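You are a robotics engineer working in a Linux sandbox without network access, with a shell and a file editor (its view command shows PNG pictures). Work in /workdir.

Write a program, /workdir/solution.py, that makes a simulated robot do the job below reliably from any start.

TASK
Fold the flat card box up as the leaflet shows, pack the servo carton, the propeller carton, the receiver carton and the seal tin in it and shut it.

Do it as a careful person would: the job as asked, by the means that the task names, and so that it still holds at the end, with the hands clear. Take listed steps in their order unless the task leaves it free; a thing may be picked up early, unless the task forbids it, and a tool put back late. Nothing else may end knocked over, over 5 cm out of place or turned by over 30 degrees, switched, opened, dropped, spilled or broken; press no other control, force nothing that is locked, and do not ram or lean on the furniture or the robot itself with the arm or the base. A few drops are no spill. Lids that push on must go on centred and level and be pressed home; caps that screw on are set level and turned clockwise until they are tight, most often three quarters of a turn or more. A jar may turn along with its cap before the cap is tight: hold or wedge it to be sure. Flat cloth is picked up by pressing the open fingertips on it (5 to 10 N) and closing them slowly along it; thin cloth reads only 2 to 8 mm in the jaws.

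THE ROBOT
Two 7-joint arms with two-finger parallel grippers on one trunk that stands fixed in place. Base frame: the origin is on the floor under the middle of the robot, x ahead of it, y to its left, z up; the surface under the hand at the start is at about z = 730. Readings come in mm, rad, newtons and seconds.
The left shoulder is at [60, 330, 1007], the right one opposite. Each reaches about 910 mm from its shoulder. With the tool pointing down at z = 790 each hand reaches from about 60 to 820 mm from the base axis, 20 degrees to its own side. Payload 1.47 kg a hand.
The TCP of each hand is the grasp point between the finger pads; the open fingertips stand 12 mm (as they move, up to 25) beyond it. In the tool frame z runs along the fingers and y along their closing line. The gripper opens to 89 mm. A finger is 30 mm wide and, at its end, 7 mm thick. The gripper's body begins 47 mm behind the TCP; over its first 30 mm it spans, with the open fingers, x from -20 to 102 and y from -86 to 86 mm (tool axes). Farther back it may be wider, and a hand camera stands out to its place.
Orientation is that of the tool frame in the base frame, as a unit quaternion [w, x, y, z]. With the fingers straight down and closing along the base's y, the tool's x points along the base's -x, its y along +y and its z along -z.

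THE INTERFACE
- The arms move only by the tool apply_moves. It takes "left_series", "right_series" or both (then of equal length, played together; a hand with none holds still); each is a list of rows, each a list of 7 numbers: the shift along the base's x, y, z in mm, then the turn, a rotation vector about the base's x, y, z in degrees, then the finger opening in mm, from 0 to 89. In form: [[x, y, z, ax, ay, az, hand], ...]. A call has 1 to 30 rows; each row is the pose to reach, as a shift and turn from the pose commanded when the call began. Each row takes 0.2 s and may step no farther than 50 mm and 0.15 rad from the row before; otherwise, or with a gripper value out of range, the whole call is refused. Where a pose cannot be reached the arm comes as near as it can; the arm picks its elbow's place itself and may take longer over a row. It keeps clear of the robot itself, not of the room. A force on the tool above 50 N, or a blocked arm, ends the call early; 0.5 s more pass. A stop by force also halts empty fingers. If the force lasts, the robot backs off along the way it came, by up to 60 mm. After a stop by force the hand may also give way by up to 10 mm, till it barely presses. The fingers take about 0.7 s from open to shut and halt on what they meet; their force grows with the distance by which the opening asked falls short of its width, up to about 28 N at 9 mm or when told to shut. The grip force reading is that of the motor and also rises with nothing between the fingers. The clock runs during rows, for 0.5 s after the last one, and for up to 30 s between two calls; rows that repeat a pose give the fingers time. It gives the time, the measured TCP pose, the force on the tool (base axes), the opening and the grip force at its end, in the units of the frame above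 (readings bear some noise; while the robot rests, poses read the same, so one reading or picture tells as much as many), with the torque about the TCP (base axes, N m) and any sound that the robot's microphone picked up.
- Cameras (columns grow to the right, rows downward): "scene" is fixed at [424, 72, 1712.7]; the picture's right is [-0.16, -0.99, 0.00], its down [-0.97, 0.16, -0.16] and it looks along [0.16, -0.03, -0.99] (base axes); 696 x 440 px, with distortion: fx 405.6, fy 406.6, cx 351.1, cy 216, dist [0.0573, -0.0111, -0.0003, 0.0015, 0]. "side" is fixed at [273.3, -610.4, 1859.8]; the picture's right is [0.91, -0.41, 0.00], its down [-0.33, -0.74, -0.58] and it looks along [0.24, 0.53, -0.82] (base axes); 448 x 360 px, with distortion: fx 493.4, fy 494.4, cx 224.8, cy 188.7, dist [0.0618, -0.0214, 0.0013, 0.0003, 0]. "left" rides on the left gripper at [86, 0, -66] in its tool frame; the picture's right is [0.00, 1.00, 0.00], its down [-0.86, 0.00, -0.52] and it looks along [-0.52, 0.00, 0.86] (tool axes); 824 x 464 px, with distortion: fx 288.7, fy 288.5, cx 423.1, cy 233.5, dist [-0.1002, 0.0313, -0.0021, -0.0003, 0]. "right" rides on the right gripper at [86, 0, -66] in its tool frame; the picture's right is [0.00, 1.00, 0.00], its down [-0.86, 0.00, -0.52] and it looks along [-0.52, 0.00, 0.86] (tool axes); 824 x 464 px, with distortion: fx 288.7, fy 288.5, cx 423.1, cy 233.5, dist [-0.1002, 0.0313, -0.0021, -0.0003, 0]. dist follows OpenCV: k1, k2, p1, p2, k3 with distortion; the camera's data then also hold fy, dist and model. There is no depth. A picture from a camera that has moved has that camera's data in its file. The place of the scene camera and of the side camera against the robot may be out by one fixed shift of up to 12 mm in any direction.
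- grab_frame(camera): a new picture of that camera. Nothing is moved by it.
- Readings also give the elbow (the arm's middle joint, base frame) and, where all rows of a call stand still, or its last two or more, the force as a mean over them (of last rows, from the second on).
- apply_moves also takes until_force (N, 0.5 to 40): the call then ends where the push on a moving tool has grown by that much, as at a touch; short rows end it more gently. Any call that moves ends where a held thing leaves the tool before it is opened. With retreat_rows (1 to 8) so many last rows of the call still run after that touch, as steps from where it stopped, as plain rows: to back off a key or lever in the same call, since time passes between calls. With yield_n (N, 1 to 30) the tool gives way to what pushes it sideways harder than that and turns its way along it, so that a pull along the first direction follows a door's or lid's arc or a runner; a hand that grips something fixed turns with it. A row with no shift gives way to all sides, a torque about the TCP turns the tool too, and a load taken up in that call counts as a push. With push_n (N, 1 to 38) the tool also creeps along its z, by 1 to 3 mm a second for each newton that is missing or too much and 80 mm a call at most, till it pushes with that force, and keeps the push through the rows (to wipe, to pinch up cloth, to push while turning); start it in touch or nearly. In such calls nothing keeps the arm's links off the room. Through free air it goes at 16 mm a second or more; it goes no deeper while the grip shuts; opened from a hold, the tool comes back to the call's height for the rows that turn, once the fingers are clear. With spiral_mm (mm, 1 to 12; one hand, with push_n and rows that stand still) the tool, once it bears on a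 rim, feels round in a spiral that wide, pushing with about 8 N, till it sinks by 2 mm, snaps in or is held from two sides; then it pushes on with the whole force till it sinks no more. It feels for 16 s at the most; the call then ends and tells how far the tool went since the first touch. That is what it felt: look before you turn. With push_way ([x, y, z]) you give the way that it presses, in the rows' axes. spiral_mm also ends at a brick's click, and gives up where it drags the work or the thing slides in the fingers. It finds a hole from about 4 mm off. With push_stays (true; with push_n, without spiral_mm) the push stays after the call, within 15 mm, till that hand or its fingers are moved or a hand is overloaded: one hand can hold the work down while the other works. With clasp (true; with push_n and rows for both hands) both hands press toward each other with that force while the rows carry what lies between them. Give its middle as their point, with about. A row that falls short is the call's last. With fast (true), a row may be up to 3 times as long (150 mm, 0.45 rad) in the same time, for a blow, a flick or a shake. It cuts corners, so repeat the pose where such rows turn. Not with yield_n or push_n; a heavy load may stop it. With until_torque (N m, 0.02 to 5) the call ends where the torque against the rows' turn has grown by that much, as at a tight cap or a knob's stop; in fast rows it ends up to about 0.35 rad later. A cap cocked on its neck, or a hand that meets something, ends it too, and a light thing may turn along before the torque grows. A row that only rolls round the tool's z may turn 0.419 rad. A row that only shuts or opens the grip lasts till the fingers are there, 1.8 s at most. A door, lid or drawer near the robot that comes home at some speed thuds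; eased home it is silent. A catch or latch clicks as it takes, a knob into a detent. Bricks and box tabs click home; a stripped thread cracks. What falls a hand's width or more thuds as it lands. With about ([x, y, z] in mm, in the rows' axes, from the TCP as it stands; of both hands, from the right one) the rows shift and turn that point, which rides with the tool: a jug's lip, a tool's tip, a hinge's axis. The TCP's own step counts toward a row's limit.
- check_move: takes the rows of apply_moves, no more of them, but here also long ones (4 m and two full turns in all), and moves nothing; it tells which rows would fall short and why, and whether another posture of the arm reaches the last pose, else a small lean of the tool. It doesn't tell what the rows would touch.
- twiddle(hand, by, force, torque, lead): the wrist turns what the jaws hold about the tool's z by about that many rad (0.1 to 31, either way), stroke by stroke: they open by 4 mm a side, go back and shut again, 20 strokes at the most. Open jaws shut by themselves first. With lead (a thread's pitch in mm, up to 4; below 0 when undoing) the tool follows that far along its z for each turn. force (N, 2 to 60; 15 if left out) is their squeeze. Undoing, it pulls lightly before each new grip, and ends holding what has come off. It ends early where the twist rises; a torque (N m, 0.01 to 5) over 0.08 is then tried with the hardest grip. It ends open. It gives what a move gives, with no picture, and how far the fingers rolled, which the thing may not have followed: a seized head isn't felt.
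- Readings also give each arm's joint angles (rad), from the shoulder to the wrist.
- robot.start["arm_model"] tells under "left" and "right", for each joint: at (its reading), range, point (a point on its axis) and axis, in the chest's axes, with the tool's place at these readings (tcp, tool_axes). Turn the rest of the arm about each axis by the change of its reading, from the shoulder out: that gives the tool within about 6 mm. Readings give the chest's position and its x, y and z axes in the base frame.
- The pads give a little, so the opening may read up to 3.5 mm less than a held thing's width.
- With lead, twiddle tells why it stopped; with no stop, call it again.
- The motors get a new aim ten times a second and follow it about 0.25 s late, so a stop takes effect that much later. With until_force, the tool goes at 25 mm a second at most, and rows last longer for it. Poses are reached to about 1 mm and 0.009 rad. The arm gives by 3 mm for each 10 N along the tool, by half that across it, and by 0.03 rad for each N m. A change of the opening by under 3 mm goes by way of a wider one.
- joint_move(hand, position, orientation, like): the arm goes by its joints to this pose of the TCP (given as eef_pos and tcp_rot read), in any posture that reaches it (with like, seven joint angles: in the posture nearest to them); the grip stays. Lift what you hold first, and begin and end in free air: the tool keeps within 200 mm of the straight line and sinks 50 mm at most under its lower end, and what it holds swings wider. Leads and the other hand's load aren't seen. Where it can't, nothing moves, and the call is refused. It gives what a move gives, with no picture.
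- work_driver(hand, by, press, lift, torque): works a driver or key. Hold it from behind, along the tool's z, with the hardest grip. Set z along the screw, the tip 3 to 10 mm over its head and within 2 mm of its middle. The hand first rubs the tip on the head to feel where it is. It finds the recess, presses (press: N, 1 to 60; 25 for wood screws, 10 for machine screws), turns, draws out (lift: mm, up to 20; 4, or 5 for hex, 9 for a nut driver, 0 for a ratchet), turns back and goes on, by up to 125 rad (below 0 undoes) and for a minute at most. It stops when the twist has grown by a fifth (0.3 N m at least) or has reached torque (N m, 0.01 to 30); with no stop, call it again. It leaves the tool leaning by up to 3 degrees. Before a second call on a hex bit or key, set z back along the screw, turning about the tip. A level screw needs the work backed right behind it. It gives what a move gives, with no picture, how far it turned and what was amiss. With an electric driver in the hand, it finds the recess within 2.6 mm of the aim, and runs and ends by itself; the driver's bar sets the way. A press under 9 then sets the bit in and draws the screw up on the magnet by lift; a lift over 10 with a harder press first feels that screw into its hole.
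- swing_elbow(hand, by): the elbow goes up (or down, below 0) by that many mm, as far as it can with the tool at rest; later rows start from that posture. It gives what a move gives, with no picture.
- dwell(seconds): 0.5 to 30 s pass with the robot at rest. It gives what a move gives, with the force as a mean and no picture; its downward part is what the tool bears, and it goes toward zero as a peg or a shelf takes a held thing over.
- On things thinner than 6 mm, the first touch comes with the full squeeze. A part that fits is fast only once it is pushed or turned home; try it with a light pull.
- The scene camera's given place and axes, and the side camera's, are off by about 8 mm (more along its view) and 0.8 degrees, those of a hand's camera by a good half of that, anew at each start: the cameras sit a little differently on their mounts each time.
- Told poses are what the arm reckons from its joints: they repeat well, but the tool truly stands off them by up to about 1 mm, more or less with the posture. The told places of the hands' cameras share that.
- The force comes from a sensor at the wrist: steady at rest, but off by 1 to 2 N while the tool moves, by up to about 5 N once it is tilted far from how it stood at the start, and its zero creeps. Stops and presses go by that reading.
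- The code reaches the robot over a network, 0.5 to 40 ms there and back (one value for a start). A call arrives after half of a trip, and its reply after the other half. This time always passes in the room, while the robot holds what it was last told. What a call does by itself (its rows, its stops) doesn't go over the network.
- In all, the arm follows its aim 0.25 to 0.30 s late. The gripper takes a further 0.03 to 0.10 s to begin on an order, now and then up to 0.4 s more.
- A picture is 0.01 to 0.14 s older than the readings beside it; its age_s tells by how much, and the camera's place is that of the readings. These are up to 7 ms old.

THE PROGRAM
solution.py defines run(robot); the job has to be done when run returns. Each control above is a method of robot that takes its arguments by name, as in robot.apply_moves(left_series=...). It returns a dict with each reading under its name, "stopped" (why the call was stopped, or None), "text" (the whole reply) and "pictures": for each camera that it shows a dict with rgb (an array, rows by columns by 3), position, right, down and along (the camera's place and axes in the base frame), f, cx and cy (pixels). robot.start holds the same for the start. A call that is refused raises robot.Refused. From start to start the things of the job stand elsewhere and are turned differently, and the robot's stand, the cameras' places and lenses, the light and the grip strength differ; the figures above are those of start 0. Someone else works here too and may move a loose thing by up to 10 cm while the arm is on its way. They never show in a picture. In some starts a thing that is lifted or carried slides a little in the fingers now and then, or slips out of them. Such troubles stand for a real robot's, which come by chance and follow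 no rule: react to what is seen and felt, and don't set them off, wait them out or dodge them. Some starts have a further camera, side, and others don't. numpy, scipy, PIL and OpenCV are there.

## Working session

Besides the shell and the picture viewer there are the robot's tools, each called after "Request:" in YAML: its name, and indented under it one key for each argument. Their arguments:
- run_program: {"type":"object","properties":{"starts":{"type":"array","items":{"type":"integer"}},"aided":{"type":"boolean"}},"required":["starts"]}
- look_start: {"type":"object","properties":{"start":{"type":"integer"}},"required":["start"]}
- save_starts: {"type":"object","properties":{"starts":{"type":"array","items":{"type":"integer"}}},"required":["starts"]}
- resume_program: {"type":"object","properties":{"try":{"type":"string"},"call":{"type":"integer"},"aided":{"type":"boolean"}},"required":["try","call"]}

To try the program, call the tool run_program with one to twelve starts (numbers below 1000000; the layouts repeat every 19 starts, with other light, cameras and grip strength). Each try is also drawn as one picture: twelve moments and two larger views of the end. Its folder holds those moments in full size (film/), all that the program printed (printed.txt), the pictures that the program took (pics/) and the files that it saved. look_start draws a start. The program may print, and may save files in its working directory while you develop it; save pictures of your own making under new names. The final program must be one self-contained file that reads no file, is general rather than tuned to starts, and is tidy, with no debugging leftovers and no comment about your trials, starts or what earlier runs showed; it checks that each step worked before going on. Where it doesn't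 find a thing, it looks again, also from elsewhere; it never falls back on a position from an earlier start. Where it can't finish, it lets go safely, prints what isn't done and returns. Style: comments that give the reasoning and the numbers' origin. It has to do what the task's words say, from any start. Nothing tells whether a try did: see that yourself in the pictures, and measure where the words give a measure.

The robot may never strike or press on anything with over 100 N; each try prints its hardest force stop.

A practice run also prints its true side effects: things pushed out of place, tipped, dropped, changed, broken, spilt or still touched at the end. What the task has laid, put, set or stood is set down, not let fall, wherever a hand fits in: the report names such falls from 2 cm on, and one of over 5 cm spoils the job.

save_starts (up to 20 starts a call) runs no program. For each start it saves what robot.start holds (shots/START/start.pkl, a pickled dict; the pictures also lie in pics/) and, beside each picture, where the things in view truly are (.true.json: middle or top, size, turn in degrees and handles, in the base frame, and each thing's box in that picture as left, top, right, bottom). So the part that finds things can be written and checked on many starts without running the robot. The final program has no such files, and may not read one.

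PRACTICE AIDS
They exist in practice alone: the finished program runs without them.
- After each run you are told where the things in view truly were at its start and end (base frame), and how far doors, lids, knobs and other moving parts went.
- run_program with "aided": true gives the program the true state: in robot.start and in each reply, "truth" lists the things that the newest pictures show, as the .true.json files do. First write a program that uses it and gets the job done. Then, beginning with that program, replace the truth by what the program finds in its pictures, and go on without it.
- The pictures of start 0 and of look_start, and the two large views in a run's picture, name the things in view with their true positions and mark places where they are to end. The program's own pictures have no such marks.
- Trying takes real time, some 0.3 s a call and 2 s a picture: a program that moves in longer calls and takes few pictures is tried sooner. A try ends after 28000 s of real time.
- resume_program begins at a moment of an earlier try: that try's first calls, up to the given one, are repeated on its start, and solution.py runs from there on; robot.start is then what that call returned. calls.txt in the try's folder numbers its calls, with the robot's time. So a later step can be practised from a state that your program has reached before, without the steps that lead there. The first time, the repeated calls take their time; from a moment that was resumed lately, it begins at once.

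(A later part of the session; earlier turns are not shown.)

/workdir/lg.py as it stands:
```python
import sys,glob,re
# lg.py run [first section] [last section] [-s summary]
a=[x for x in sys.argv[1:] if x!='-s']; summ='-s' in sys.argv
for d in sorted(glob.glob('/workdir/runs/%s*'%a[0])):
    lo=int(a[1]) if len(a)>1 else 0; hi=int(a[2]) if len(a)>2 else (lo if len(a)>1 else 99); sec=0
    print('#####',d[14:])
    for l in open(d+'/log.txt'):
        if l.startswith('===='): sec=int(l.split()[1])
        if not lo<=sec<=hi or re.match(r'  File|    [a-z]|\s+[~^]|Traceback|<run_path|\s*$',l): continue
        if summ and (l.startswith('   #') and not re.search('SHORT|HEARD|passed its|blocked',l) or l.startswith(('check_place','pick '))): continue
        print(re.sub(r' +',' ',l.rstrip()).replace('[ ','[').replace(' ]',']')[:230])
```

```bash
cd /workdir && python3 lg.py 035_start10 2 4 | cut -c1-190
```

```text
##### 035_start10
==== 2 folding the sides call 15 t=34 real 45
 #16 37s pin:896 L[0. 61.5 74.8] w70 F[-0.2 0. -0.1]
check_place #17 q0.93 [427.2 57.1 28.4] err [-2.8 0.1 0.4]
 #18 38s pin:898 L[-0.4 45.2 11.2] w70 F[-0.1 -0.3 -0.1]
 #19 40s pin:899 L[1.1 42.5 6.1] w72 F[-2.1 5.3 14.8] || (431,56,28)
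 #20 42s pin:900 L[1.3 42.1 5.6] w74 F[-3.3 7.5 24.1]
check_place #21 q0.93 [428. 56.4 28.4] err [-3. 0.4 0.4]
 #22 47s feel_table:944 R[-0.1 -154.8 180.] w0 F[-0.4 0.2 0.2]
 #23 49s feel_table:944 R[-0.7 -154.4 8.] w0 F[0.1 -0. 0.]
 #24 51s feel_table:945 R[-0.3 -155.5 -0.3] w0 F[0.1 0.2 0.4]
 #25 52s feel_table:950 R[0.3 -155.8 0.] w0 F[-0.3 -0.1 0.1]
 #26 54s crease:987 R[0. -148.4 -0.1] w0 F[-1.5 -5.7 0.8]
 #27 55s crease:991 R[-0. -148.3 -0.1] w0 F[-0.9 -9.3 0.6]
 #28 59s crease:992 R[0.5 -138.9 29.3] w0 F[-3.1 -12.3 4.1] || RS=38
 #29 60s crease:993 R[0.5 -159.2 35.] w0 F[0.1 0.2 0.] || RS=14
 #30 62s crease:994 R[1. -159.5 0.6] w0 F[0.1 0.2 0.] || (432,56,28)
 #31 64s crease:995 R[1.4 -147.1 1.3] w0 F[0.2 -0.6 -0.2]
 #32 66s crease:996 R[0.4 -128.7 30.5] w0 F[-0.1 -4. -0.2] || RS=55
 #33 70s crease:1003 R[1.1 -72.3 25.1] w0 F[-5. -6.3 10.] || RS=141 RFE=-13 RBE=-13
 #34 95s crease:1004 || RS=143 RFE=-20 RBE=-20
 #35 98s crease:1005 R[0.5 -125.3 36.7] w0 F[-0.1 -0. -0.1] || RS=86 RFE=-9 RBE=-9
 #36 99s release:906 R[0.3 -124.6 85.3] w0 F[0.1 -0.2 0.1]
 #37 100s withdraw:873 L[1.2 47.7 16.3] w70 F[0.4 0. 1.2] || (432,57,28) STOP stopped in row 4 (left hand): the held thing left the tool; the commanded pose is now the measured one
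 #38 102s withdraw:873 L[0.4 64.1 80.5] w70 F[-0.1 0. -0.2]
 #39 103s look:652 L[0.1 63.6 199.5] w70 F[-0.2 -0.2 -0.2] R[1. -124.7 199.9] w0 F[0.1 -0. 0.1]
 #40 106s look:652 L[-0.9 150.1 199.] w88 F[-0.1 0.1 0.] R[0.6 -150.6 199.3] w89 F[-0. -0.2 0.2]
look #42 q0.93 [430.1 56.5 28.5] err [-1.9 -0.5 0.5] RS=86
 truth (432,57,28) t0 RS=86 RFE=-9 RBE=-9
 #43 112s move_box:938 L[0.1 220.6 199.] w88 F[-0. -0.1 0.1] R[-3.4 -83.1 83.5] w40 F[-0. 0.4 0.5]
 #44 112s move_box:938 L[0.1 220.6 198.9] w88 F[-0. -0.1 0.2] R[-3.8 -83.4 83.3] w40 F[0.1 0.2 -0.1]
check_place #45 q0.96 [429.4 57.1 28.4] err [-2.6 0.1 0.4]
 #46 114s move_box:938 R[-3. -84.7 27.3] w40 F[0.3 0.2 0.5]
 #47 116s move_box:938 R[-3.3 -84.7 26.7] w3 F[0.1 0.2 -0.1] || (431,57,28) RS=90
 #48 119s move_box:938 R[-2.7 -84.2 28.] w3 F[0.3 0.3 0.1] || (432,57,0)
 #49 121s move_box:938 R[-2.6 -84.2 27.6] w28 F[0.1 0.1 0.1] || RS=86
 #50 122s move_box:938 R[-3.5 -83.7 86.9] w28 F[-0.3 0.3 -0.2]
 #51 123s look:652 L[-105. 192.5 199.9] w88 F[-0.3 -0.1 0.] R[-3.3 -84.3 199.4] w28 F[-0.2 -0.3 -0.3]
 #52 127s look:652 L[-0.2 149.5 200.2] w88 F[0. -0.1 0.] R[0.1 -150.4 199.3] w88 F[0.3 0.1 0.2]
look #54 q0.95 [430.3 57.6 0.1] err [-1.7 0.6 0.1] RS=87
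 truth (432,57,0) t0 RS=86 RFE=-9 RBE=-9
 #55 130s pin:896 R[-0.3 -61.7 74.7] w70 F[0.8 0.2 0.]
check_place #56 q0.95 [430. 57.7 0.] err [-2. 0.7 0.]
 #57 131s pin:898 R[0.7 -44.7 11.8] w70 F[0.7 0.2 0.]
 #58 133s pin:899 R[1.8 -42.5 5.8] w71 F[-1.7 -4.1 11.] || (433,58,0)
 #59 134s pin:900 R[2.5 -42.2 5.3] w74 F[-4.3 -6.2 21.2]
check_place #60 q0.90 [431. 58.5 -0.] err [-2. 0.5 -0.]
 #61 137s feel_table:944 L[-0.6 155.6 7.2] w0 F[-0.1 0.2 0.]
 #62 139s feel_table:945 L[0.5 154.9 0.] w0 F[0.1 0. -0.1] || (433,59,0)
 #63 140s feel_table:950 L[0.5 155. 0.1] w0 F[0.1 0. -0.1] || (434,59,0)
 #64 142s crease:987 L[0.4 147. 0.1] w0 F[-0. 7. 0.8]
 #65 143s crease:991 L[0.4 146.8 0.2] w0 F[-0.7 15.1 2.9]
 #66 147s crease:992 L[1.4 136.2 30.4] w0 F[-0.8 17.1 7.9] || (434,58,0) LS=39
 #67 149s crease:993 L[0.4 157.7 35.3] w0 F[0.1 0.7 0.] || LS=14
 #68 150s crease:994 L[-0.2 156.8 1.] w0 F[-0.1 0.1 -0.1]
 #69 152s crease:995 L[-0.1 145.2 2.3] w0 F[0.1 1.9 -0.2] || LS=16
 #70 154s crease:996 L[-0. 126. 30.5] w0 F[-0.8 4.4 -0.6] || (435,58,0) LS=57
 #71 158s crease:1003 L[0.7 69.7 24.8] w0 F[-3.9 8.9 10.1] || LS=143 LBE=-17 LFE=-17
 #72 183s crease:1004 || (436,58,0) LS=145 LBE=-24 LFE=-24
 #73 185s crease:1005 L[0.1 121.8 37.2] w0 F[-0.1 -0.1 -0.1] || LS=86 LBE=-11 LFE=-11
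 #74 187s release:906 L[0.2 122.3 85.8] w0 F[-0. 0.1 -0.3]
 #75 188s withdraw:873 R[0.4 -48.3 16.6] w70 F[1.1 -0.1 1.5] || (435,57,0) STOP stopped in row 4 (right hand): the held thing left the tool; the commanded pose is now the measured one
 #76 190s withdraw:873 R[1.8 -63. 79.7] w70 F[0.6 0.1 -0.5]
 #77 191s look:652 L[0.2 122.9 199.8] w0 F[0.2 -0.1 -0.6] R[1.9 -64. 199.] w70 F[0.3 0. -0.8]
 #78 193s look:652 L[0.4 149.8 200.] w89 F[-0.1 0.1 -0.1] R[-0.9 -150.4 198.5] w89 F[0.4 -0.4 -0.4]
look #80 q0.88 [432.7 57.9 -0.2] err [-2.3 0.9 -0.2] LS=87 RS=86
 truth (435,57,0) t0 LS=86 RS=86 LBE=-11 LFE=-11 RFE=-9 RBE=-9
==== 3 folding the ears call 80 t=193 real 265
 #81 195s pin:896 R[-0. -61.7 74.3] w70 F[0.6 -0.4 -0.5]
check_place #82 q0.90 [432. 59. -0.4] err [-3. 2. -0.4]
 #83 197s pin:898 R[-0.4 -44.7 11.9] w70 F[0.4 -0.4 -0.3]
 #84 199s pin:899 R[1.7 -42.2 6.] w71 F[-1.1 -3.7 9.7] || (435,58,0)
 #85 200s pin:900 R[2.2 -41.9 5.3] w74 F[-4.2 -6.5 21.] || (436,58,0)
check_place #86 q0.84 [433. 60.3 -0.5] err [-3. 2.3 -0.5]
 #87 204s sweep_ear:1038 L[108.9 111.7 75.5] w0 F[-0.1 -0.2 -0.1] || (436,59,0)
 #88 206s sweep_ear:1039 L[109.6 107.3 12.8] w0 F[0.1 -0.1 0.1]
 #89 210s sweep_ear:1040 L[49.5 53.1 15.8] w0 F[0.1 -0.4 0.3] || (437,58,-1) LS=79 RS=85 LBE=154
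 #90 216s sweep_ear:1041
 #91 220s sweep_ear:1042 L[107.3 61.8 77.1] w0 F[-0.4 0.1 -0.5] || (438,58,-1) LBE=91
 #92 222s sweep_ear:1038 L[-108.8 110.5 74.4] w0 F[-0.9 0.2 0.3] || (438,59,-1)
 #93 224s sweep_ear:1039 L[-108.1 108.6 36.7] w0 F[-1.8 1.4 3.7] || LS=78 LFE=-9 STOP stopped in row 4 (left hand): the force on the tool passed its limit at 50 N (the readings are from afte
Trying again: stopped in row 4 (left hand): the force on the tool passed its limit at 50 N (the readings are from after the stop); the commanded pose is now the measured one
 #94 225s withdraw:873 L[-107.6 113.1 115.9] w0 F[-0.3 0.2 0.3] || LS=77
 #95 227s withdraw:873 R[2.4 -62.1 81.3] w70 F[0.4 -0.1 -0.3]
 #96 228s look:652 L[-108.2 112.9 199.] w0 F[-0.4 0.4 -0.1] R[2.4 -62.6 197.1] w70 F[0.6 -0.4 -0.9]
 #97 232s look:652 L[0.7 149.6 199.2] w88 F[-0.3 0.2 0.1] R[-0.5 -150.5 197.7] w89 F[0.1 -0.2 -0.3]
look #99 q0.92 [436.2 59.4 -0.9] err [-1.8 0.4 0.1] LS=79 LBE=88 RS=86
 truth (438,59,-1) t0 LS=77 RS=85 LBE=91 LFE=-9 RFE=-9 RBE=-9
 #100 235s pin:896 R[-0.2 -62.3 73.7] w70 F[0.6 -0.2 -0.4]
check_place #101 q0.93 [435.7 60.5 -1.1] err [-2.3 1.5 -0.1]
 #102 237s pin:898 R[-0.3 -44. 12.] w70 F[0.6 -0.4 -0.2]
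 #103 239s pin:899 R[1.4 -41.2 6.1] w72 F[-1.6 -4. 10.] || (439,60,-1)
 #104 240s pin:900 R[2. -40.9 5.4] w74 F[-4.9 -6.3 22.6]
check_place #105 q0.87 [436.2 61.7 -1.2] err [-2.8 1.7 -0.2]
 #106 245s sweep_ear:1038 L[-109.7 120.3 70.4] w0 F[-0.4 0.2 0.1]
 #107 246s sweep_ear:1039 L[-109.4 109.5 10.2] w0 F[-0.4 -0.1 0.3]
 #108 250s sweep_ear:1040 L[-47. 58. 20.] w0 F[-0.7 -0.4 0.5] || (440,60,-1) LS=78 LFE=156
 #109 257s sweep_ear:1041 || (440,61,-1) LFE=155
 #110 260s sweep_ear:1042 L[-107. 72.9 80.2] w0 F[-0.3 -0.2 0.] || LS=77 LFE=91
 #111 261s release:906 L[-106.8 73.2 86.9] w0 F[-0.7 0.1 0.2]
 #112 262s withdraw:873 R[-0.1 -47.5 12.1] w70 F[0.2 0.7 0.9] || (439,59,-1) STOP stopped in row 4 (right hand): the held thing left the tool; the commanded pose is now the measured one
 #113 264s withdraw:873 R[1.4 -63.7 80.2] w70 F[0.1 -0.1 -0.6]
 #114 265s look:652 L[-106.8 72.8 201.] w0 F[-0.4 -0.2 0.] R[0.6 -64.4 198.8] w70 F[0.4 0.4 -0.7]
 #115 269s look:652 L[0.9 150.9 200.5] w89 F[-0.2 -0. 0.2] R[-0.7 -152.3 196.8] w86 F[0. -0.2 -0.2]
look #117 q0.95 [437.3 60.3 -0.7] err [-1.7 1.3 0.3] LS=79 LFE=97 LBE=88 RS=86
 truth (439,59,-1) t0 LS=77 RS=85 LBE=91 LFE=91 RFE=-9 RBE=-9
 #118 272s pin:896 L[-0. 61.3 74.5] w70 F[-0.3 -0.1 0.2]
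check_place #119 q0.94 [437.5 59.8 -0.6] err [-1.5 0.8 0.4]
 #120 273s pin:898 L[-0.8 45.2 12.3] w70 F[-0.4 -0.1 0.2]
 #121 275s pin:899 L[0.9 43.5 6.4] w72 F[-3.2 4.4 12.8] || (440,59,-1) LBE=90
 #122 276s pin:900 L[1.3 43.4 6.1] w73 F[-6. 4.6 22.6]
check_place #123 q0.88 [438.1 59.3 -0.5] err [-1.9 0.3 0.5]
 #124 280s sweep_ear:1038 R[108.4 -111.7 75.4] w0 F[0.1 -0.1 0.]
 #125 281s sweep_ear:1039 R[109.6 -107.3 13.2] w0 F[0.6 0. 0.4]
 #126 286s sweep_ear:1040 R[49.1 -53.9 16.3] w0 F[0.5 0.2 0.3] || (442,60,0) RS=79 RBE=154
 #127 292s sweep_ear:1041 || (442,59,0) RBE=153
 #128 296s sweep_ear:1042 R[107.4 -63.6 78.3] w0 F[0.5 0.1 0.1] || RS=78 RBE=90
 #129 298s sweep_ear:1038 R[-108.8 -112.5 74.6] w0 F[0.4 -0.1 0.1] || (443,59,0)
 #130 300s sweep_ear:1039 R[-108.3 -100.9 38.] w0 F[-0.6 0.1 2.3] || RS=86 FW=1 RFE=-5 STOP stopped in row 4 (right hand): the force on the tool passed its limit at 63 N (the readings are fr
Trying again: stopped in row 4 (right hand): the force on the tool passed its limit at 63 N (the readings are from after the stop); the commanded pose is now the measured one
 #131 301s withdraw:873 L[2.7 64. 81.8] w70 F[-0.7 -0.1 0.3] || (444,59,0) t1 RS=85 BW=-1 RFE=-4
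 #132 303s withdraw:873 R[-109. -109. 117.3] w0 F[0.2 0.1 0.6] || t0 RFE=-6
 #133 304s look:652 L[2. 63.5 198.] w70 F[-0.6 -0.4 0.2] R[-108.8 -109.5 200.4] w0 F[0.3 -0.4 0.2]
 #134 308s look:652 L[-0.5 149.8 198.] w89 F[-0.7 -0.1 0.4] R[0.2 -150.2 199.5] w89 F[0.3 -0.1 0.]
look #136 q0.98 [441.7 60.4 0.2] err [-2.3 1.4 0.2] LS=79 LFE=93 LBE=88 RS=86 RBE=88
 truth (444,59,0) t0 LS=77 RS=85 FW=1 LBE=90 LFE=91 RFE=-6 RBE=90
 #137 311s pin:896 L[-0.3 62. 74.1] w70 F[-0.5 -0.2 0.6]
check_place #138 q0.98 [442.2 60.1 0.3] err [-1.8 1.1 0.3]
 #139 313s pin:898 L[0.6 44.8 11.6] w70 F[-0.5 -0.1 0.7]
 #140 315s pin:899 L[2.3 42.4 6.2] w71 F[-3.3 2.8 12.7] || (445,58,0)
 #141 316s pin:900 L[2.4 42.1 5.4] w74 F[-5.7 3.8 22.4]
check_place #142 q0.92 [443.3 59.2 0.3] err [-1.7 1.2 0.3]
 #143 320s sweep_ear:1038 R[-109.1 -112.5 75.1] w0 F[0.3 -0.2 0.]
 #144 322s sweep_ear:1039 R[-110. -107.9 12.7] w0 F[0.2 -0.2 0.]
 #145 326s sweep_ear:1040 R[-47.4 -55.4 16.3] w0 F[-0.1 0.2 0.1] || (446,58,0) RS=81 RFE=150
 #146 333s sweep_ear:1041 || RS=80
 #147 336s sweep_ear:1042 R[-107.5 -63.6 77.9] w0 F[0.3 0.2 -0.2] || RFE=88
 #148 337s release:906 R[-107.9 -62.8 85.6] w0 F[0.3 -0.2 0.]
 #149 338s withdraw:873 L[-1.1 48.4 13.9] w70 F[-0.3 -0.4 1.] STOP stopped in row 4 (left hand): the held thing left the tool; the commanded pose is now the measured one
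 #150 340s withdraw:873 L[0.1 62.5 79.8] w70 F[-0.6 -0.2 0.5]
 #151 341s look:652 L[0.6 62.8 199.8] w70 F[-0.8 -0.4 0.7] R[-108. -62.9 200.3] w0 F[-0. -0.4 -0.1]
 #152 345s look:652 L[-1.1 149.9 198.2] w89 F[-0.5 0.1 0.5] R[-0.5 -149.6 199.4] w89 F[0.1 -0.3 -0.1]
look #154 q0.99 [443.3 59.4 0.1] err [-2.7 1.4 0.1] LS=79 LFE=93 LBE=88 RS=82 RFE=87 RBE=88
 truth (446,58,0) t0 LS=77 RS=80 LBE=90 LFE=91 RFE=88 RBE=90
==== 4 folding the front wall call 154 t=345 real 491
 #155 350s pin:896 L[48.5 0.7 74.7] w70 F[-0.6 0.1 0.6]
check_place #156 q1.00 [443.9 58.8 0.2] err [-2.1 0.8 0.2]
 #157 352s pin:898 L[32. -0.3 12.] w70 F[-0.4 -0.3 0.6]
 #158 354s pin:899 L[31.3 -0.9 6.1] w71 F[-2.5 1.8 11.4]
 #159 355s pin:900 L[31. -1.9 5.5] w73 F[-6.6 3.6 21.7]
check_place #160 q0.90 [444.3 58.8 0.2] err [-1.7 0.8 0.2]
 #161 360s feel_table:944 R[-202.8 14.2 8.5] w45 F[0.2 0.1 -0.3]
 #162 362s feel_table:945 R[-201.5 14.5 -0.] w45 F[0.3 0.1 0.2] || (447,58,0)
 #163 363s feel_table:950 R[-201.4 14.2 -0.] w45 F[-0. -0.2 -0.3]
 #164 365s curl_front:1082 R[-192.5 14.3 -0.2] w45 F[-5.4 -1.3 1.8]
 #165 366s curl_front:1086 R[-191.3 14.7 -0.4] w45 F[-6.9 -0.8 2.2] || (448,58,0)
 #166 369s curl_front:1087 R[-187.1 14.1 25.2] w45 F[-5.2 -0.5 -0.1] || (449,57,0) FW=8 WT=6 IW=6
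 #167 371s curl_front:1088 R[-186.9 15.5 18.7] w45 F[-4.2 0.1 0.3] || WT=7
 #168 372s curl_front:1089 R[-186.6 12.4 17.8] w45 F[-10.2 -1.7 1.6] || (451,57,0) FW=7 WT=8 IW=7
 #169 377s curl_front:1091 R[-137. 11.5 72.1] w45 F[-3.4 -0.4 2.] || FW=31 WT=41 IW=14
 #170 380s curl_front:1091 R[-101.8 11.5 76.5] w45 F[-2. 0.2 1.9] || FW=46 WT=66 IW=12
 #171 383s curl_front:1092 R[-214.5 13.6 81.1] w45 F[0.3 0.3 -0.4] || FW=20 WT=32 IW=1
 #172 384s roll_front:1103 R[-214. 13.5 100.6] w45 F[0.6 -0.2 -0.5] || (451,56,0)
 #173 388s roll_front:1103 R[-217.8 0. 18.2] w45 F[1. 0.7 -0.4]
 #174 394s roll_front:1104 R[-109.6 -0.2 77.1] w45 F[-0.8 0. -0.6] || FW=52 WT=53 IW=6
 #175 397s roll_front:1104 R[-56.9 0.3 48.9] w46 F[0.7 -0.5 4.] || LS=84 RS=85 FW=79 LFE=100 RFE=95 WT=80 IW=12
 #176 402s roll_front:1105 R[-63.5 -0.4 16.1] w17 F[11.5 -0.7 7.8] || LS=89 RS=89 FW=89 LFE=90 RFE=90 IW=88
 #177 403s roll_front:1106 R[-63.7 -0.4 16.1] w17 F[11.2 -0.9 8.1] || WT=79 IW=89
 #178 404s roll_front:1111 R[-64. -0.3 16.2] w16 F[11.1 -0. 6.1] || WT=78 IW=90
 #179 406s roll_front:1111 R[-67.7 -0.5 16.4] w9 F[7.3 -0.7 7.1] || LS=88 RS=88 FW=90 WT=71 IW=109
 #180 408s roll_front:1112 R[-67.9 -0.5 16.5] w14 F[0.3 0.3 -0.2] || WT=72 IW=107
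 #181 410s roll_front:1113 R[-67.2 -0.7 16.6] w26 F[-0.1 0.3 -0.1]
 #182 411s seat_tabs:1120 R[-72.6 0. 64.1] w26 F[-0.3 -0.1 0.1]
 #183 413s seat_tabs:1120 R[-72.5 -0.1 60.1] w0 F[0.1 0.2 -0.2]
 #184 416s seat_tabs:1121 R[-71.7 0. 50.5] w0 F[-3.6 -4. 12.9] || LS=89 RS=89 WT=78 IW=101
 #185 417s seat_tabs:1122 R[-72.8 0. 59.1] w0 F[-0.1 0.2 -0.5] || WT=79 IW=100
 #186 418s release:906 R[-73.2 -0.4 85.5] w0 F[0.1 0.3 -0.1]
 #187 419s withdraw:873 L[35.1 0.2 14.9] w69 F[0.2 -0.1 1.3] || (449,57,0) STOP stopped in row 4 (left hand): the held thing left the tool; the commanded pose is now the measured one
 #188 421s withdraw:873 L[51.7 -2.4 80.3] w69 F[-0.6 -0.3 0.2]
 #189 422s look:652 L[51.4 -1.8 197.8] w69 F[-0.6 0. -0.4] R[-72.3 -0.2 199.3] w0 F[-0.1 0.2 -0.5]
 #190 426s look:652 L[-1.8 149.9 197.4] w87 F[-0.6 0.1 0.2] R[0.1 -149.9 199.3] w89 F[0.1 -0.1 -0.2]
look #192 q0.99 [447.6 58.1 0.] err [-1.4 1.1 0.] FW=89 WT=90 IW=90 LS=89 LFE=90 LBE=88 RS=90 RFE=90 RBE=90
 truth (449,57,0) t0 LS=89 RS=89 FW=90 LBE=90 LFE=90 RFE=90 RBE=90 WT=79 IW=100
 #193 431s pin:896 L[48.1 -0.3 74.4] w70 F[-0.5 -0.2 0.5]
check_place #194 q0.98 [448.4 57.6 0.2] err [-0.6 0.6 0.2]
 #195 433s pin:898 L[32.1 0.6 12.1] w70 F[-0.6 -0.3 0.5]
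 #196 435s pin:899 L[31.1 0.2 6.3] w71 F[-2. 1.4 10.7]
 #197 437s pin:900 L[31.7 -0.4 5.3] w73 F[-6.8 4.2 23.]
check_place #198 q0.89 [448.9 57.4 0.2] err [-0.1 0.4 0.2]
 #199 439s seat_tabs:1120 R[-73.2 -0.4 60.5] w0 F[0.2 0.2 0.] || (450,56,0)
 #200 442s seat_tabs:1121 R[-71.1 -0.5 51.5] w0 F[-4.1 -6.1 15.7] || FW=91 LFE=91 RFE=91 WT=80 IW=99 HEARD click, click
 #201 443s seat_tabs:1122 R[-73.1 0.4 59.2] w0 F[-0.1 -0.1 -0.2] || FW=90 LFE=90 RFE=90 IW=98
 #202 444s release:906 R[-72.8 0.2 85.6] w0 F[0.2 -0. -0.4]
 #203 445s withdraw:873 L[35.9 0.3 17.3] w69 F[-0. -0.5 1.4] STOP stopped in row 4 (left hand): the held thing left the tool; the commanded pose is now the measured one
 #204 447s withdraw:873 L[50.1 -1. 80.1] w69 F[-0.9 -0.3 0.5]
 #205 448s look:652 L[48.8 -1.1 198.5] w69 F[-0.8 0. 0.2] R[-71.6 -0.2 199.6] w0 F[-0. -0.2 -0.3]
 #206 452s look:652 L[-1.3 150.1 197.2] w86 F[-0.7 -0. 0.5] R[0.6 -149.4 199.3] w89 F[0. -0.2 -0.1]
look #208 q1.00 [448.6 57.4 0.1] err [-1.4 1.4 0.1] FW=89 WT=90 IW=90 LS=89 LFE=90 LBE=89 RS=90 RFE=90 RBE=90
 truth (450,56,0) t0 LS=89 RS=89 FW=90 LBE=90 LFE=90 RFE=90 RBE=90 WT=80 IW=98
```

```bash
cd /workdir && python3 lg.py 035_start10 5 8 | cut -c1-150 | grep -v -E "pin:|withdraw|look:|check_place" | head -150
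```

```text
##### 035_start10
==== 5 folding the back wall call 208 t=452 real 684
 #209 454s move_box:938 L[-1.7 150.4 198.6] w86 F[-1.1 0. 0.5] R[1.2 -149.2 200.4] w89 F[0.1 0.2 -0.4]
 #210 458s move_box:938 L[-3.5 83.9 82.5] w40 F[-0.8 -0.2 0.7] R[0.5 -220.2 200.1] w89 F[0.2 0.1 -0.1]
 #212 459s move_box:938 L[-3.8 84. 28.1] w40 F[-0.8 -0.2 0.7]
 #213 461s move_box:938 L[-3.7 83.9 27.7] w3 F[-0.8 -0.1 0.9] || (450,57,0)
 #214 464s move_box:938 L[-3.3 83.7 28.3] w3 F[-0.6 -0.3 0.7] || (372,57,0)
 #215 466s move_box:938 L[-3.4 83.7 27.3] w28 F[-0.7 -0.1 0.7]
 #216 467s move_box:938 L[-3.6 84.3 87.7] w28 F[-0.7 0. 0.7]
look #220 q1.00 [370.4 58. 0.2] err [-1.6 1. 0.2] FW=89 WT=90 IW=90 LS=90 LFE=90 LBE=89 RS=90 RFE=90 RBE=90
 truth (372,57,0) t0 LS=89 RS=89 FW=90 LBE=90 LFE=90 RFE=90 RBE=90 WT=80 IW=98
 #227 484s fold_back:1165 R[-99.6 -44.9 33.1] w0 F[0.1 0.3 -0.1]
 #228 486s fold_back:1165 R[-83.7 -45.6 31.8] w0 F[-7.1 -1.6 2.6] || (377,55,0) RFE=91 IW=99
 #229 491s fold_back:1165 R[35.2 -45.3 151.8] w0 F[-2. -1.3 4.2] || (378,56,0) t64
 #230 494s fold_back:1165 R[109.9 -45.2 155.9] w0 F[-0.9 -1.3 8.8] || t91 LBE=91
 #231 514s fold_back:1165 || LBE=93
 #232 517s fold_back:1165 R[-55.2 -45.2 130.7] w0 F[0.2 -0. -0.3] || t43 BW=43 LBE=90 RFE=90
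 #233 518s release:906 R[-55.7 -45.2 130.9] w0 F[-0. 0.5 -0.4]
look #239 q0.99 [374.7 57.6 0.3] err [-1.8 0.6 0.3] TR=42 FW=87 WT=90 IW=90 LS=89 LFE=90 LBE=88 RS=90 RFE=90 RBE=89
 truth (376,57,0) t42 LS=89 RS=89 FW=90 BW=42 LBE=90 LFE=90 RFE=90 RBE=89 WT=80 IW=99
==== 6 folding the wings and the flap call 239 t=524 real 809
 #246 538s feel_table:944 R[179.4 -143.2 180.1] w16 F[0.4 0.3 -0.3]
 #247 540s feel_table:944 R[199. -142.3 7.8] w0 F[0. 0.6 -0.2]
 #248 542s feel_table:945 R[200.4 -141.5 0.8] w0 F[0.2 0.6 0.]
 #249 543s feel_table:950 R[200.8 -141.9 0.7] w0 F[-0.5 0.4 0.]
 #250 546s crease:987 R[200.6 -135. 0.6] w0 F[-0.5 -5.5 1.3]
 #251 547s crease:991 R[200.6 -135. 0.7] w0 F[-2.9 -9. 3.1]
 #252 551s crease:992 R[201.8 -129.4 21.3] w0 F[-1.8 -13. 1.5] || (378,55,1) RW=31
 #253 552s crease:993 R[200.4 -145.2 34.7] w0 F[-0.4 0.4 0.1] || (379,55,1) RW=10
 #254 554s crease:994 R[200.2 -145.1 1.5] w0 F[0. 0.1 -0.2]
 #255 555s crease:995 R[200.5 -134.1 2.1] w0 F[-1. -2.2 0.] || RW=11
 #256 557s crease:996 R[200.6 -122.3 24.4] w0 F[-3.9 -8.6 3.3] || RW=48
 #257 562s crease:1003 R[201.6 -63.4 16.6] w0 F[-0.7 -4.3 1.9] || RW=146
 #258 564s crease:1003 R[201.8 -59.7 13.6] w0 F[-0.3 -3. 2.3] || RW=155
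 #259 589s crease:1004 || RW=156
 #260 592s crease:1005 R[200.3 -116.9 28.6] w0 F[-0.2 0.4 0.1] || RW=93
 #261 594s release:906 R[201.1 -117.1 84.5] w0 F[-0.1 0. -0.6]
look #267 q0.99 [376.1 56.8 0.7] err [-2.4 2.1 -0.3] TR=42 FW=89 WT=90 IW=90 LS=89 LFE=90 LBE=88 RS=90 RFE=90 RBE=88 RW=91
 truth (379,55,1) t42 LS=89 RS=89 FW=90 BW=42 LBE=90 LFE=90 RFE=90 RBE=89 WT=80 IW=99 RW=93
 #274 616s feel_table:944 L[188.7 142.2 180.5] w6 F[-0.9 -0.2 0.5]
 #275 619s feel_table:944 L[194. 142. 8.3] w0 F[-0.9 0. 0.4]
 #276 621s feel_table:945 L[194.9 141.8 0.2] w0 F[-1. 0. 0.4]
 #277 622s feel_table:950 L[195.4 141.6 -0.1] w0 F[-1.4 0.2 1.5]
 #278 625s crease:987 L[195.7 133.5 -0.1] w0 F[-2.2 5. 3.7]
 #279 626s crease:991 L[195.7 133.4 -0.1] w0 F[-3.7 10.1 5.3]
 #280 630s crease:992 L[197.1 127.7 20.5] w0 F[-0.6 13.2 2.2] || (380,57,0) LW=31
 #281 631s crease:993 L[195.8 143.5 34.3] w0 F[-1. -0.1 0.4] || LW=11
 #282 633s crease:994 L[195.4 144.4 0.1] w0 F[-1. 0. 0.7]
 #283 634s crease:995 L[195.8 132.4 1.] w0 F[-2. 2.5 0.4] || LW=12
 #284 637s crease:996 L[195.9 120. 23.3] w0 F[-3.2 8.4 2.6] || LW=49
 #285 642s crease:1003 L[196.5 62. 15.8] w0 F[-1.9 4.3 2.5] || (382,58,0) LW=145
 #286 643s crease:1003 L[197. 58.5 12.5] w0 F[-1.3 3.6 2.9] || LW=155
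 #287 668s crease:1004 || LBE=89 LW=156
 #288 671s crease:1005 L[196.1 115.3 27.5] w0 F[-0.9 0. 0.4] || LW=93
 #289 672s release:906 L[196.4 115.3 84.7] w0 F[-0.9 -0.2 0.5]
look #295 q0.98 [379.1 59.6 -0.4] err [-2.4 1.6 -0.4] TR=41 FW=89 WT=90 IW=90 LS=89 LFE=90 LBE=87 LW=93 RS=90 RFE=90 RBE=87 RW=91
 truth (382,58,0) t42 LS=89 RS=89 FW=90 BW=42 LBE=89 LFE=90 RFE=90 RBE=89 WT=80 IW=99 LW=93 RW=93
 #302 695s feel_table:944 L[329.1 35.1 8.2] w0 F[-0.8 -0.1 0.2]
 #303 697s feel_table:945 L[330.2 35.2 0.1] w0 F[-0.3 0.1 1.2]
 #304 697s feel_table:950 L[330.6 34.9 0.3] w0 F[-1.1 -0.1 0.2]
 #305 700s crease:987 L[324.6 36.3 3.7] w0 F[9. -0. -0.4] || FL=5
 #306 701s crease:991 L[324. 37.5 4.1] w0 F[11.4 0.8 -0.3] || (380,57,0)
 #307 705s crease:992 L[313.9 37.6 27.4] w0 F[7.7 1.8 3.5] || (381,56,1) FL=43
 #308 707s crease:993 L[336.4 34.7 34.3] w0 F[-1.1 -0. 0.4] || (380,57,0) FL=17
 #309 708s crease:994 L[336. 34.6 0.8] w0 F[-0.8 0.1 0.4]
 #310 710s crease:995 L[322.9 34. 2.3] w0 F[-0.3 -0.4 0.6]
 #311 712s crease:996 L[307.2 34.1 24.4] w0 F[2.6 -1.5 -0.1] || FL=57
 #312 715s crease:1003 L[270.4 34.3 26.8] w0 F[1.3 -0.9 3.2] || (381,56,1) FL=122
 #313 741s crease:1004 || (382,57,1) FL=123
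 #314 743s crease:1005 L[309. 34. 28.3] w0 F[-0.8 -0.1 0.4] || FL=73
 #315 744s release:906 L[309.5 34.1 84.8] w0 F[-0.8 -0.2 0.]
look #321 q0.99 [378.4 58. 0.4] err [-3.1 2.4 -0.6] TR=40 FW=89 WT=90 IW=90 FL=69 LS=89 LFE=90 LBE=87 LW=92 RS=90 RFE=90 RBE=87 RW=90
 truth (382,56,1) t40 LS=89 RS=89 FW=90 BW=41 LBE=89 LFE=90 RFE=90 RBE=89 WT=80 IW=99 FL=73 LW=93 RW=92
 #322 754s move_box:938 L[133.9 148.8 199.6] w89 F[-0.9 -0.1 0.3] R[126.4 -150.1 199.5] w88 F[-0.1 0.3 -0.4]
 #323 759s move_box:938 L[50.6 84. 125.3] w40 F[-0.8 -0.2 0.1] R[-0. -220.4 199.5] w88 F[0.5 0.5 -0.5]
 #325 760s move_box:938 L[33.1 83.4 72.9] w40 F[-0.8 -0.5 0.4]
 #326 762s move_box:938 L[32.8 84.5 72.6] w3 F[-1. -0.1 1.] || (380,58,0) BW=40
 #327 767s move_box:938 L[-3.8 84.7 28.8] w3 F[-0.8 0.3 0.1] || (380,59,1) t1
 #328 768s move_box:938 L[-2.4 84.2 27.5] w3 F[-1. 0.4 0.7] || (381,58,1)
 #329 770s move_box:938 L[-2.3 84.2 27.1] w28 F[-0.9 0.1 0.4] || t0
 #330 771s move_box:938 L[-23. 84.2 83.] w28 F[-0.7 0. 0.2]
look #334 q0.97 [379.7 58.7 0.6] err [-1.3 0.7 -0.4] FW=88 WT=89 IW=90 BW=40 FL=72 LS=90 LFE=90 LBE=89 LW=95 RS=90 RFE=90 RBE=90 RW=90
 truth (381,58,1) t0 LS=89 RS=89 FW=90 BW=40 LBE=89 LFE=90 RFE=90 RBE=89 WT=80 IW=99 FL=73 LW=93 RW=92
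==== 7 packing call 334 t=777 real 1170
 #335 779s pack:1211 L[-0.1 240.7 199.5] w89 F[-0.6 0.3 0.5]
 #336 784s find_items:706 R[112.3 -208.7 240.1] w88 F[0.2 0.6 -0.1]
 #337 786s find_items:706 R[138.5 -221.6 249.3] w88 F[0.3 0.4 -0.4]
find_items #338 serv [364.9 -238.7 23.3] e[-3.1 -0.7] rece [560.8 -173. -66.1] e[-1.2 -0.] prop [274.7 -165.1 -38.1] e[-3.3 -1.1] seal [466.4 -281.5 -
 #339 790s pick:786 R[83. -341.1 55.] w67 F[0.3 -0. -0.3]
 #341 792s pick:802 R[83.9 -340.4 10.1] w67 F[0.4 0.3 -0.6]
 #342 794s pick:803 R[83.9 -340.2 6.2] w45 F[0.4 0.3 -0.6]
pick #342 serv [364.9 -238.7 23.3] e[-3.1 -0.7] rece [560.8 -173. -66.1] e[-1.2 -0.] prop [274.7 -165.1 -38.1] e[-3.3 -1.1] seal [467.8 -280.3 -88.4] 
 #343 796s carry:810 R[30.2 -175. 33.9] w45 F[0.3 0.3 -1.]
 #345 799s carry:810 R[30.3 -35. 66.3] w45 F[0.3 0.3 -0.7]
 #346 800s carry:810 R[30.7 -34.8 15.5] w45 F[0.2 0.2 -0.5]
 #347 802s put:817 R[31. -35. 9.1] w45 F[0.2 0.4 -0.5]
 #348 803s put:818 R[31. -35. 10.1] w52 F[0. 0.2 -0.7]
 #349 805s put:819 R[30.2 -35.6 79.6] w52 F[0.3 0.4 -0.9]
 #350 806s pick:786 R[30.7 -34.9 99.9] w52 F[0.5 0.6 -0.4]
 #351 809s pick:786 R[-17. -296.9 54.1] w62 F[0.4 0.2 -0.6]
 #353 811s pick:802 R[-14.8 -296.3 9.7] w62 F[0.1 0.3 -0.6]
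 #354 813s pick:803 R[-14.8 -296.4 6.5] w40 F[0.1 0.2 -0.3]
pick #354 serv [366.8 -236.8 21.6] e[-1.2 1.2] rece [560.8 -173. -66.1] e[-1.2 -0.] prop [274.7 -165.1 -38.1] e[-3.3 -1.1] seal [410.5 24.1 -89.6] e[-
 #355 815s carry:810 R[-28.1 -175.9 34.2] w40 F[0.2 0.4 -0.7]
 #357 818s carry:810 R[-28.4 31.9 66.9] w40 F[-0.1 0.1 -1.2]
 #358 820s carry:810 R[-27.6 31.8 16.2] w40 F[0.4 0.5 -1.]
 #359 821s put:817 R[-27.8 32.1 9.4] w40 F[0.2 -0.2 -0.5]
 #360 823s put:818 R[-28. 31.3 10.3] w47 F[0.1 0.1 -0.5]
 #361 824s put:819 R[-28. 31.6 79.7] w47 F[-0.5 0.3 -0.6]
 #362 825s pick:786 R[-28.4 31.1 100.1] w47 F[0. 0.3 -0.5]
 #363 828s pick:786 R[-106.6 -224.3 55.5] w70 F[-0.1 0.2 -0.6]
 #365 830s pick:802 R[-104. -221.1 9.9] w70 F[0. 0.1 -0.5]
 #366 832s pick:803 R[-104.2 -221.1 5.5] w47 F[-0. 0.2 -0.5]
pick #366 serv [351. 90.7 0.5] e[-1. 0.7] rece [560.8 -173. -66.1] e[-1.2 -0.] prop [277.1 -163.6 -36.6] e[0.1 0.4] seal [410.5 24.1 -89.6] e[-0.5 1.1
 #367 835s carry:810 R[31.6 -175.2 33.7] w47 F[-0.1 0.4 -0.9]
 #369 838s carry:810 R[31.4 35.3 66.3] w47 F[0. 0. -0.5]
 #370 839s carry:810 R[31.4 35.3 15.2] w47 F[0.2 0.2 -1.3]
 #371 841s put:817 R[31. 35.3 8.2] w47 F[0.2 -0. 0.2]
 #372 842s put:818 R[31. 35.3 9.6] w55 F[0.1 0.3 -0.3]
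 #373 844s put:819 R[31.4 35.5 80.3] w55 F[0. 0.6 -0.4]
 #374 846s pick:786 R[32.3 36. 100.2] w55 F[-0.2 0.1 -0.5]
 #375 849s pick:786 R[179.5 -232. 53.] w55 F[-0.1 0.1 -0.4]
 #377 851s pick:802 R[180.7 -233.4 8.6] w55 F[-0.3 0.6 -0.7] || BW=39
 #378 852s pick:803 R[180.7 -233.4 6.3] w34 F[-0. 0.3 -0.4]
pick #378 serv [351. 90.7 0.5] e[-1. 0.7] rece [561.5 -172.2 -65.6] e[-0.5 1.8] prop [410. 94.2 -89.5] e[-0. 0.2] seal [410.5 24.1 -89.6] e[-1.5 1.1]
 #379 855s carry:810 R[-27.3 -175.6 34.4] w34 F[0.1 0.4 -0.8]
 #381 859s carry:810 R[-27.6 -33. 67.4] w34 F[0. 0.2 -0.9]
 #382 860s carry:810 R[-28.5 -33. 16.3] w34 F[0. 0.8 -1.1]
 #383 862s put:817 R[-27.2 -33.3 9.2] w34 F[0.1 0.4 -0.1]
 #384 863s put:818 R[-27.2 -33.3 9.7] w40 F[-0.1 0.5 -0.6]
 #385 865s put:819 R[-27.9 -32.7 79.] w40 F[-0.2 0.2 -1.1]
 #386 866s packed:1181 R[-27.5 -32.3 150.1] w40 F[-0.4 0.4 -0.8]
 #387 870s packed:1181 R[0.5 25.2 149.5] w88 F[-0.1 0.3 -0.6]
packed #388 serv [351.4 93. 1.9] e[-0.6 3.] rece [353. 25.6 1.4] e[0. 0.6] prop [409.9 95.9 0.7] e[-0.1 1.9] seal [410.8 24.1 -1.2] e[-1.2 1.1]
==== 8 shutting the lid call 388 t=870 real 1284
 #389 871s move_box:938 L[-0.1 240.2 199.5] w89 F[-0.9 -0.4 0.5] R[0.1 24.5 200.4] w88 F[-0.2 0.1 -0.9]
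 #390 875s move_box:938 L[-3.5 83.7 82.6] w40 F[-0.9 -0.3 0.6] R[-0.1 -220.2 199.9] w88 F[0.2 0.7 -0.8]
 #392 876s move_box:938 L[-3.9 84.1 28.1] w40 F[-0.7 -0.3 0.9]
 #393 878s move_box:938 L[-4. 84.2 27.6] w3 F[-0.7 0.1 0.8] || (381,59,1)
 #394 881s move_box:938 L[-2.9 84.1 27.8] w3 F[-1. -0.1 1.6] || (426,57,0)
 #395 883s move_box:938 L[-3. 84.1 27.4] w28 F[-0.8 -0.2 0.8]
 #396 884s move_box:938 L[-3.3 84. 87.8] w28 F[-0.8 0. 0.9]
look #400 q0.95 [425. 58.5 -0.] err [-1. 1.5 -0.] FW=88 WT=89 IW=90 BW=39 FL=71 LS=90 LFE=90 LBE=89 LW=95 RS=90 RFE=90 RBE=90 RW=91
 truth (426,57,0) t0 LS=89 RS=89 FW=90 BW=39 LBE=89 LFE=90 RFE=90 RBE=89 WT=80 IW=99 FL=73 LW=93 RW=92
 #401 894s shut_lid:1257 R[-67.3 -150.7 194.6] w34 F[0.4 0.7 -0.9]
 #402 898s shut_lid:1257 R[-109.9 -149.8 199.7] w0 F[0.2 0.3 -0.6]
 #403 901s shut_lid:1258 R[-114.6 -0.2 29.6] w0 F[1. 0.8 -0.7]
 #405 905s shut_lid:1260 L[271.6 0.2 91.7] w0 F[-0.9 -0.1 0.7]
 #406 907s shut_lid:1261 R[-92. -0.1 29.9] w0 F[0.8 0.6 -0.7]
 #407 912s shut_lid:1262 L[126. -0.2 157.2] w0 F[-0.6 0. 0.7] || LID=4
```

```bash
cd /workdir && grep -n "==== 4" runs/035_start15/log.txt && awk '/==== 4/{f=1} f{print; n++} n>32{exit}' runs/035_start15/log.txt | cut -c1-260 | tail -12; grep -n "edge" runs/035_start15/log.txt | head -2 | cut -c1-200
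```

```text
163:==== 4 folding the front wall  call 160  t=356 real 503
   #181 398s roll_front:1103 R[-216.6    3.5  100.2] w45 F[0.9 0.2 0. ] SHORT right row 1 (row 1: the arm would meet the other arm; short by 1.0 mm and 0.122 rad)
   #182 399s roll_front:1103 R[-216.6    3.5  100.2] w45 F[ 0.8  0.3 -0.1] SHORT right row 1 (row 1: the arm would meet the other arm; short by 1.0 mm and 0.122 rad)
   #183 400s roll_front:1103 R[-216.6    3.5  100.2] w45 F[0.8 0.4 0. ] SHORT right row 1 (row 1: the arm would meet the other arm; short by 1.0 mm and 0.122 rad)
   #184 400s roll_front:1103 R[-216.6    3.5  100.2] w45 F[ 0.9  0.3 -0.1] SHORT right row 1 (row 1: the arm would meet the other arm; short by 1.0 mm and 0.122 rad)
   #185 401s roll_front:1103 R[-216.6    3.5  100.2] w45 F[ 0.9  0.3 -0.1] SHORT right row 1 (row 1: the arm would meet the other arm; short by 1.0 mm and 0.122 rad)
   #186 402s roll_front:1103 R[-216.6    3.5  100.2] w45 F[ 0.9  0.4 -0.1] SHORT right row 1 (row 1: the arm would meet the other arm; short by 1.0 mm and 0.122 rad)
   #187 402s roll_front:1103 R[-216.6    3.5  100.2] w45 F[0.9 0.4 0. ] SHORT right row 1 (row 1: the arm would meet the other arm; short by 1.0 mm and 0.122 rad)
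   #188 403s roll_front:1103 R[-216.6    3.5  100.2] w45 F[0.9 0.4 0. ] SHORT right row 1 (row 1: the arm would meet the other arm; short by 1.0 mm and 0.122 rad)
   #189 404s roll_front:1103 R[-216.6    3.5  100.2] w45 F[0.9 0.4 0. ] SHORT right row 1 (row 1: the arm would meet the other arm; short by 1.0 mm and 0.122 rad)
   #190 405s roll_front:1103 R[-216.6    3.5  100.2] w45 F[0.8 0.4 0. ] SHORT right row 1 (row 1: the arm would meet the other arm; short by 1.0 mm and 0.122 rad)
   #191 405s roll_front:1103 R[-216.6    3.5  100.2] w45 F[0.9 0.4 0. ] SHORT right row 1 (row 1: the arm would meet the other arm; short by 1.0 mm and 0.122 rad)
   #192 406s roll_front:1103 R[-216.6    3.5  100.2] w45 F[0.9 0.4 0. ] SHORT right row 1 (row 1: the arm would meet the other arm; short by 1.0 mm and 0.122 rad)
13:edge 272.0 {'tray': array([467. , 210.6,   0. ]), 'lid': array([370. , 210.6,   0. ]), 'shut': array([425., 110.,   0.])} {'left': array([-3.8, -1. ,  0.2, -0.4,  0.3,  0.2]), 'right': array([ 4.7,
```

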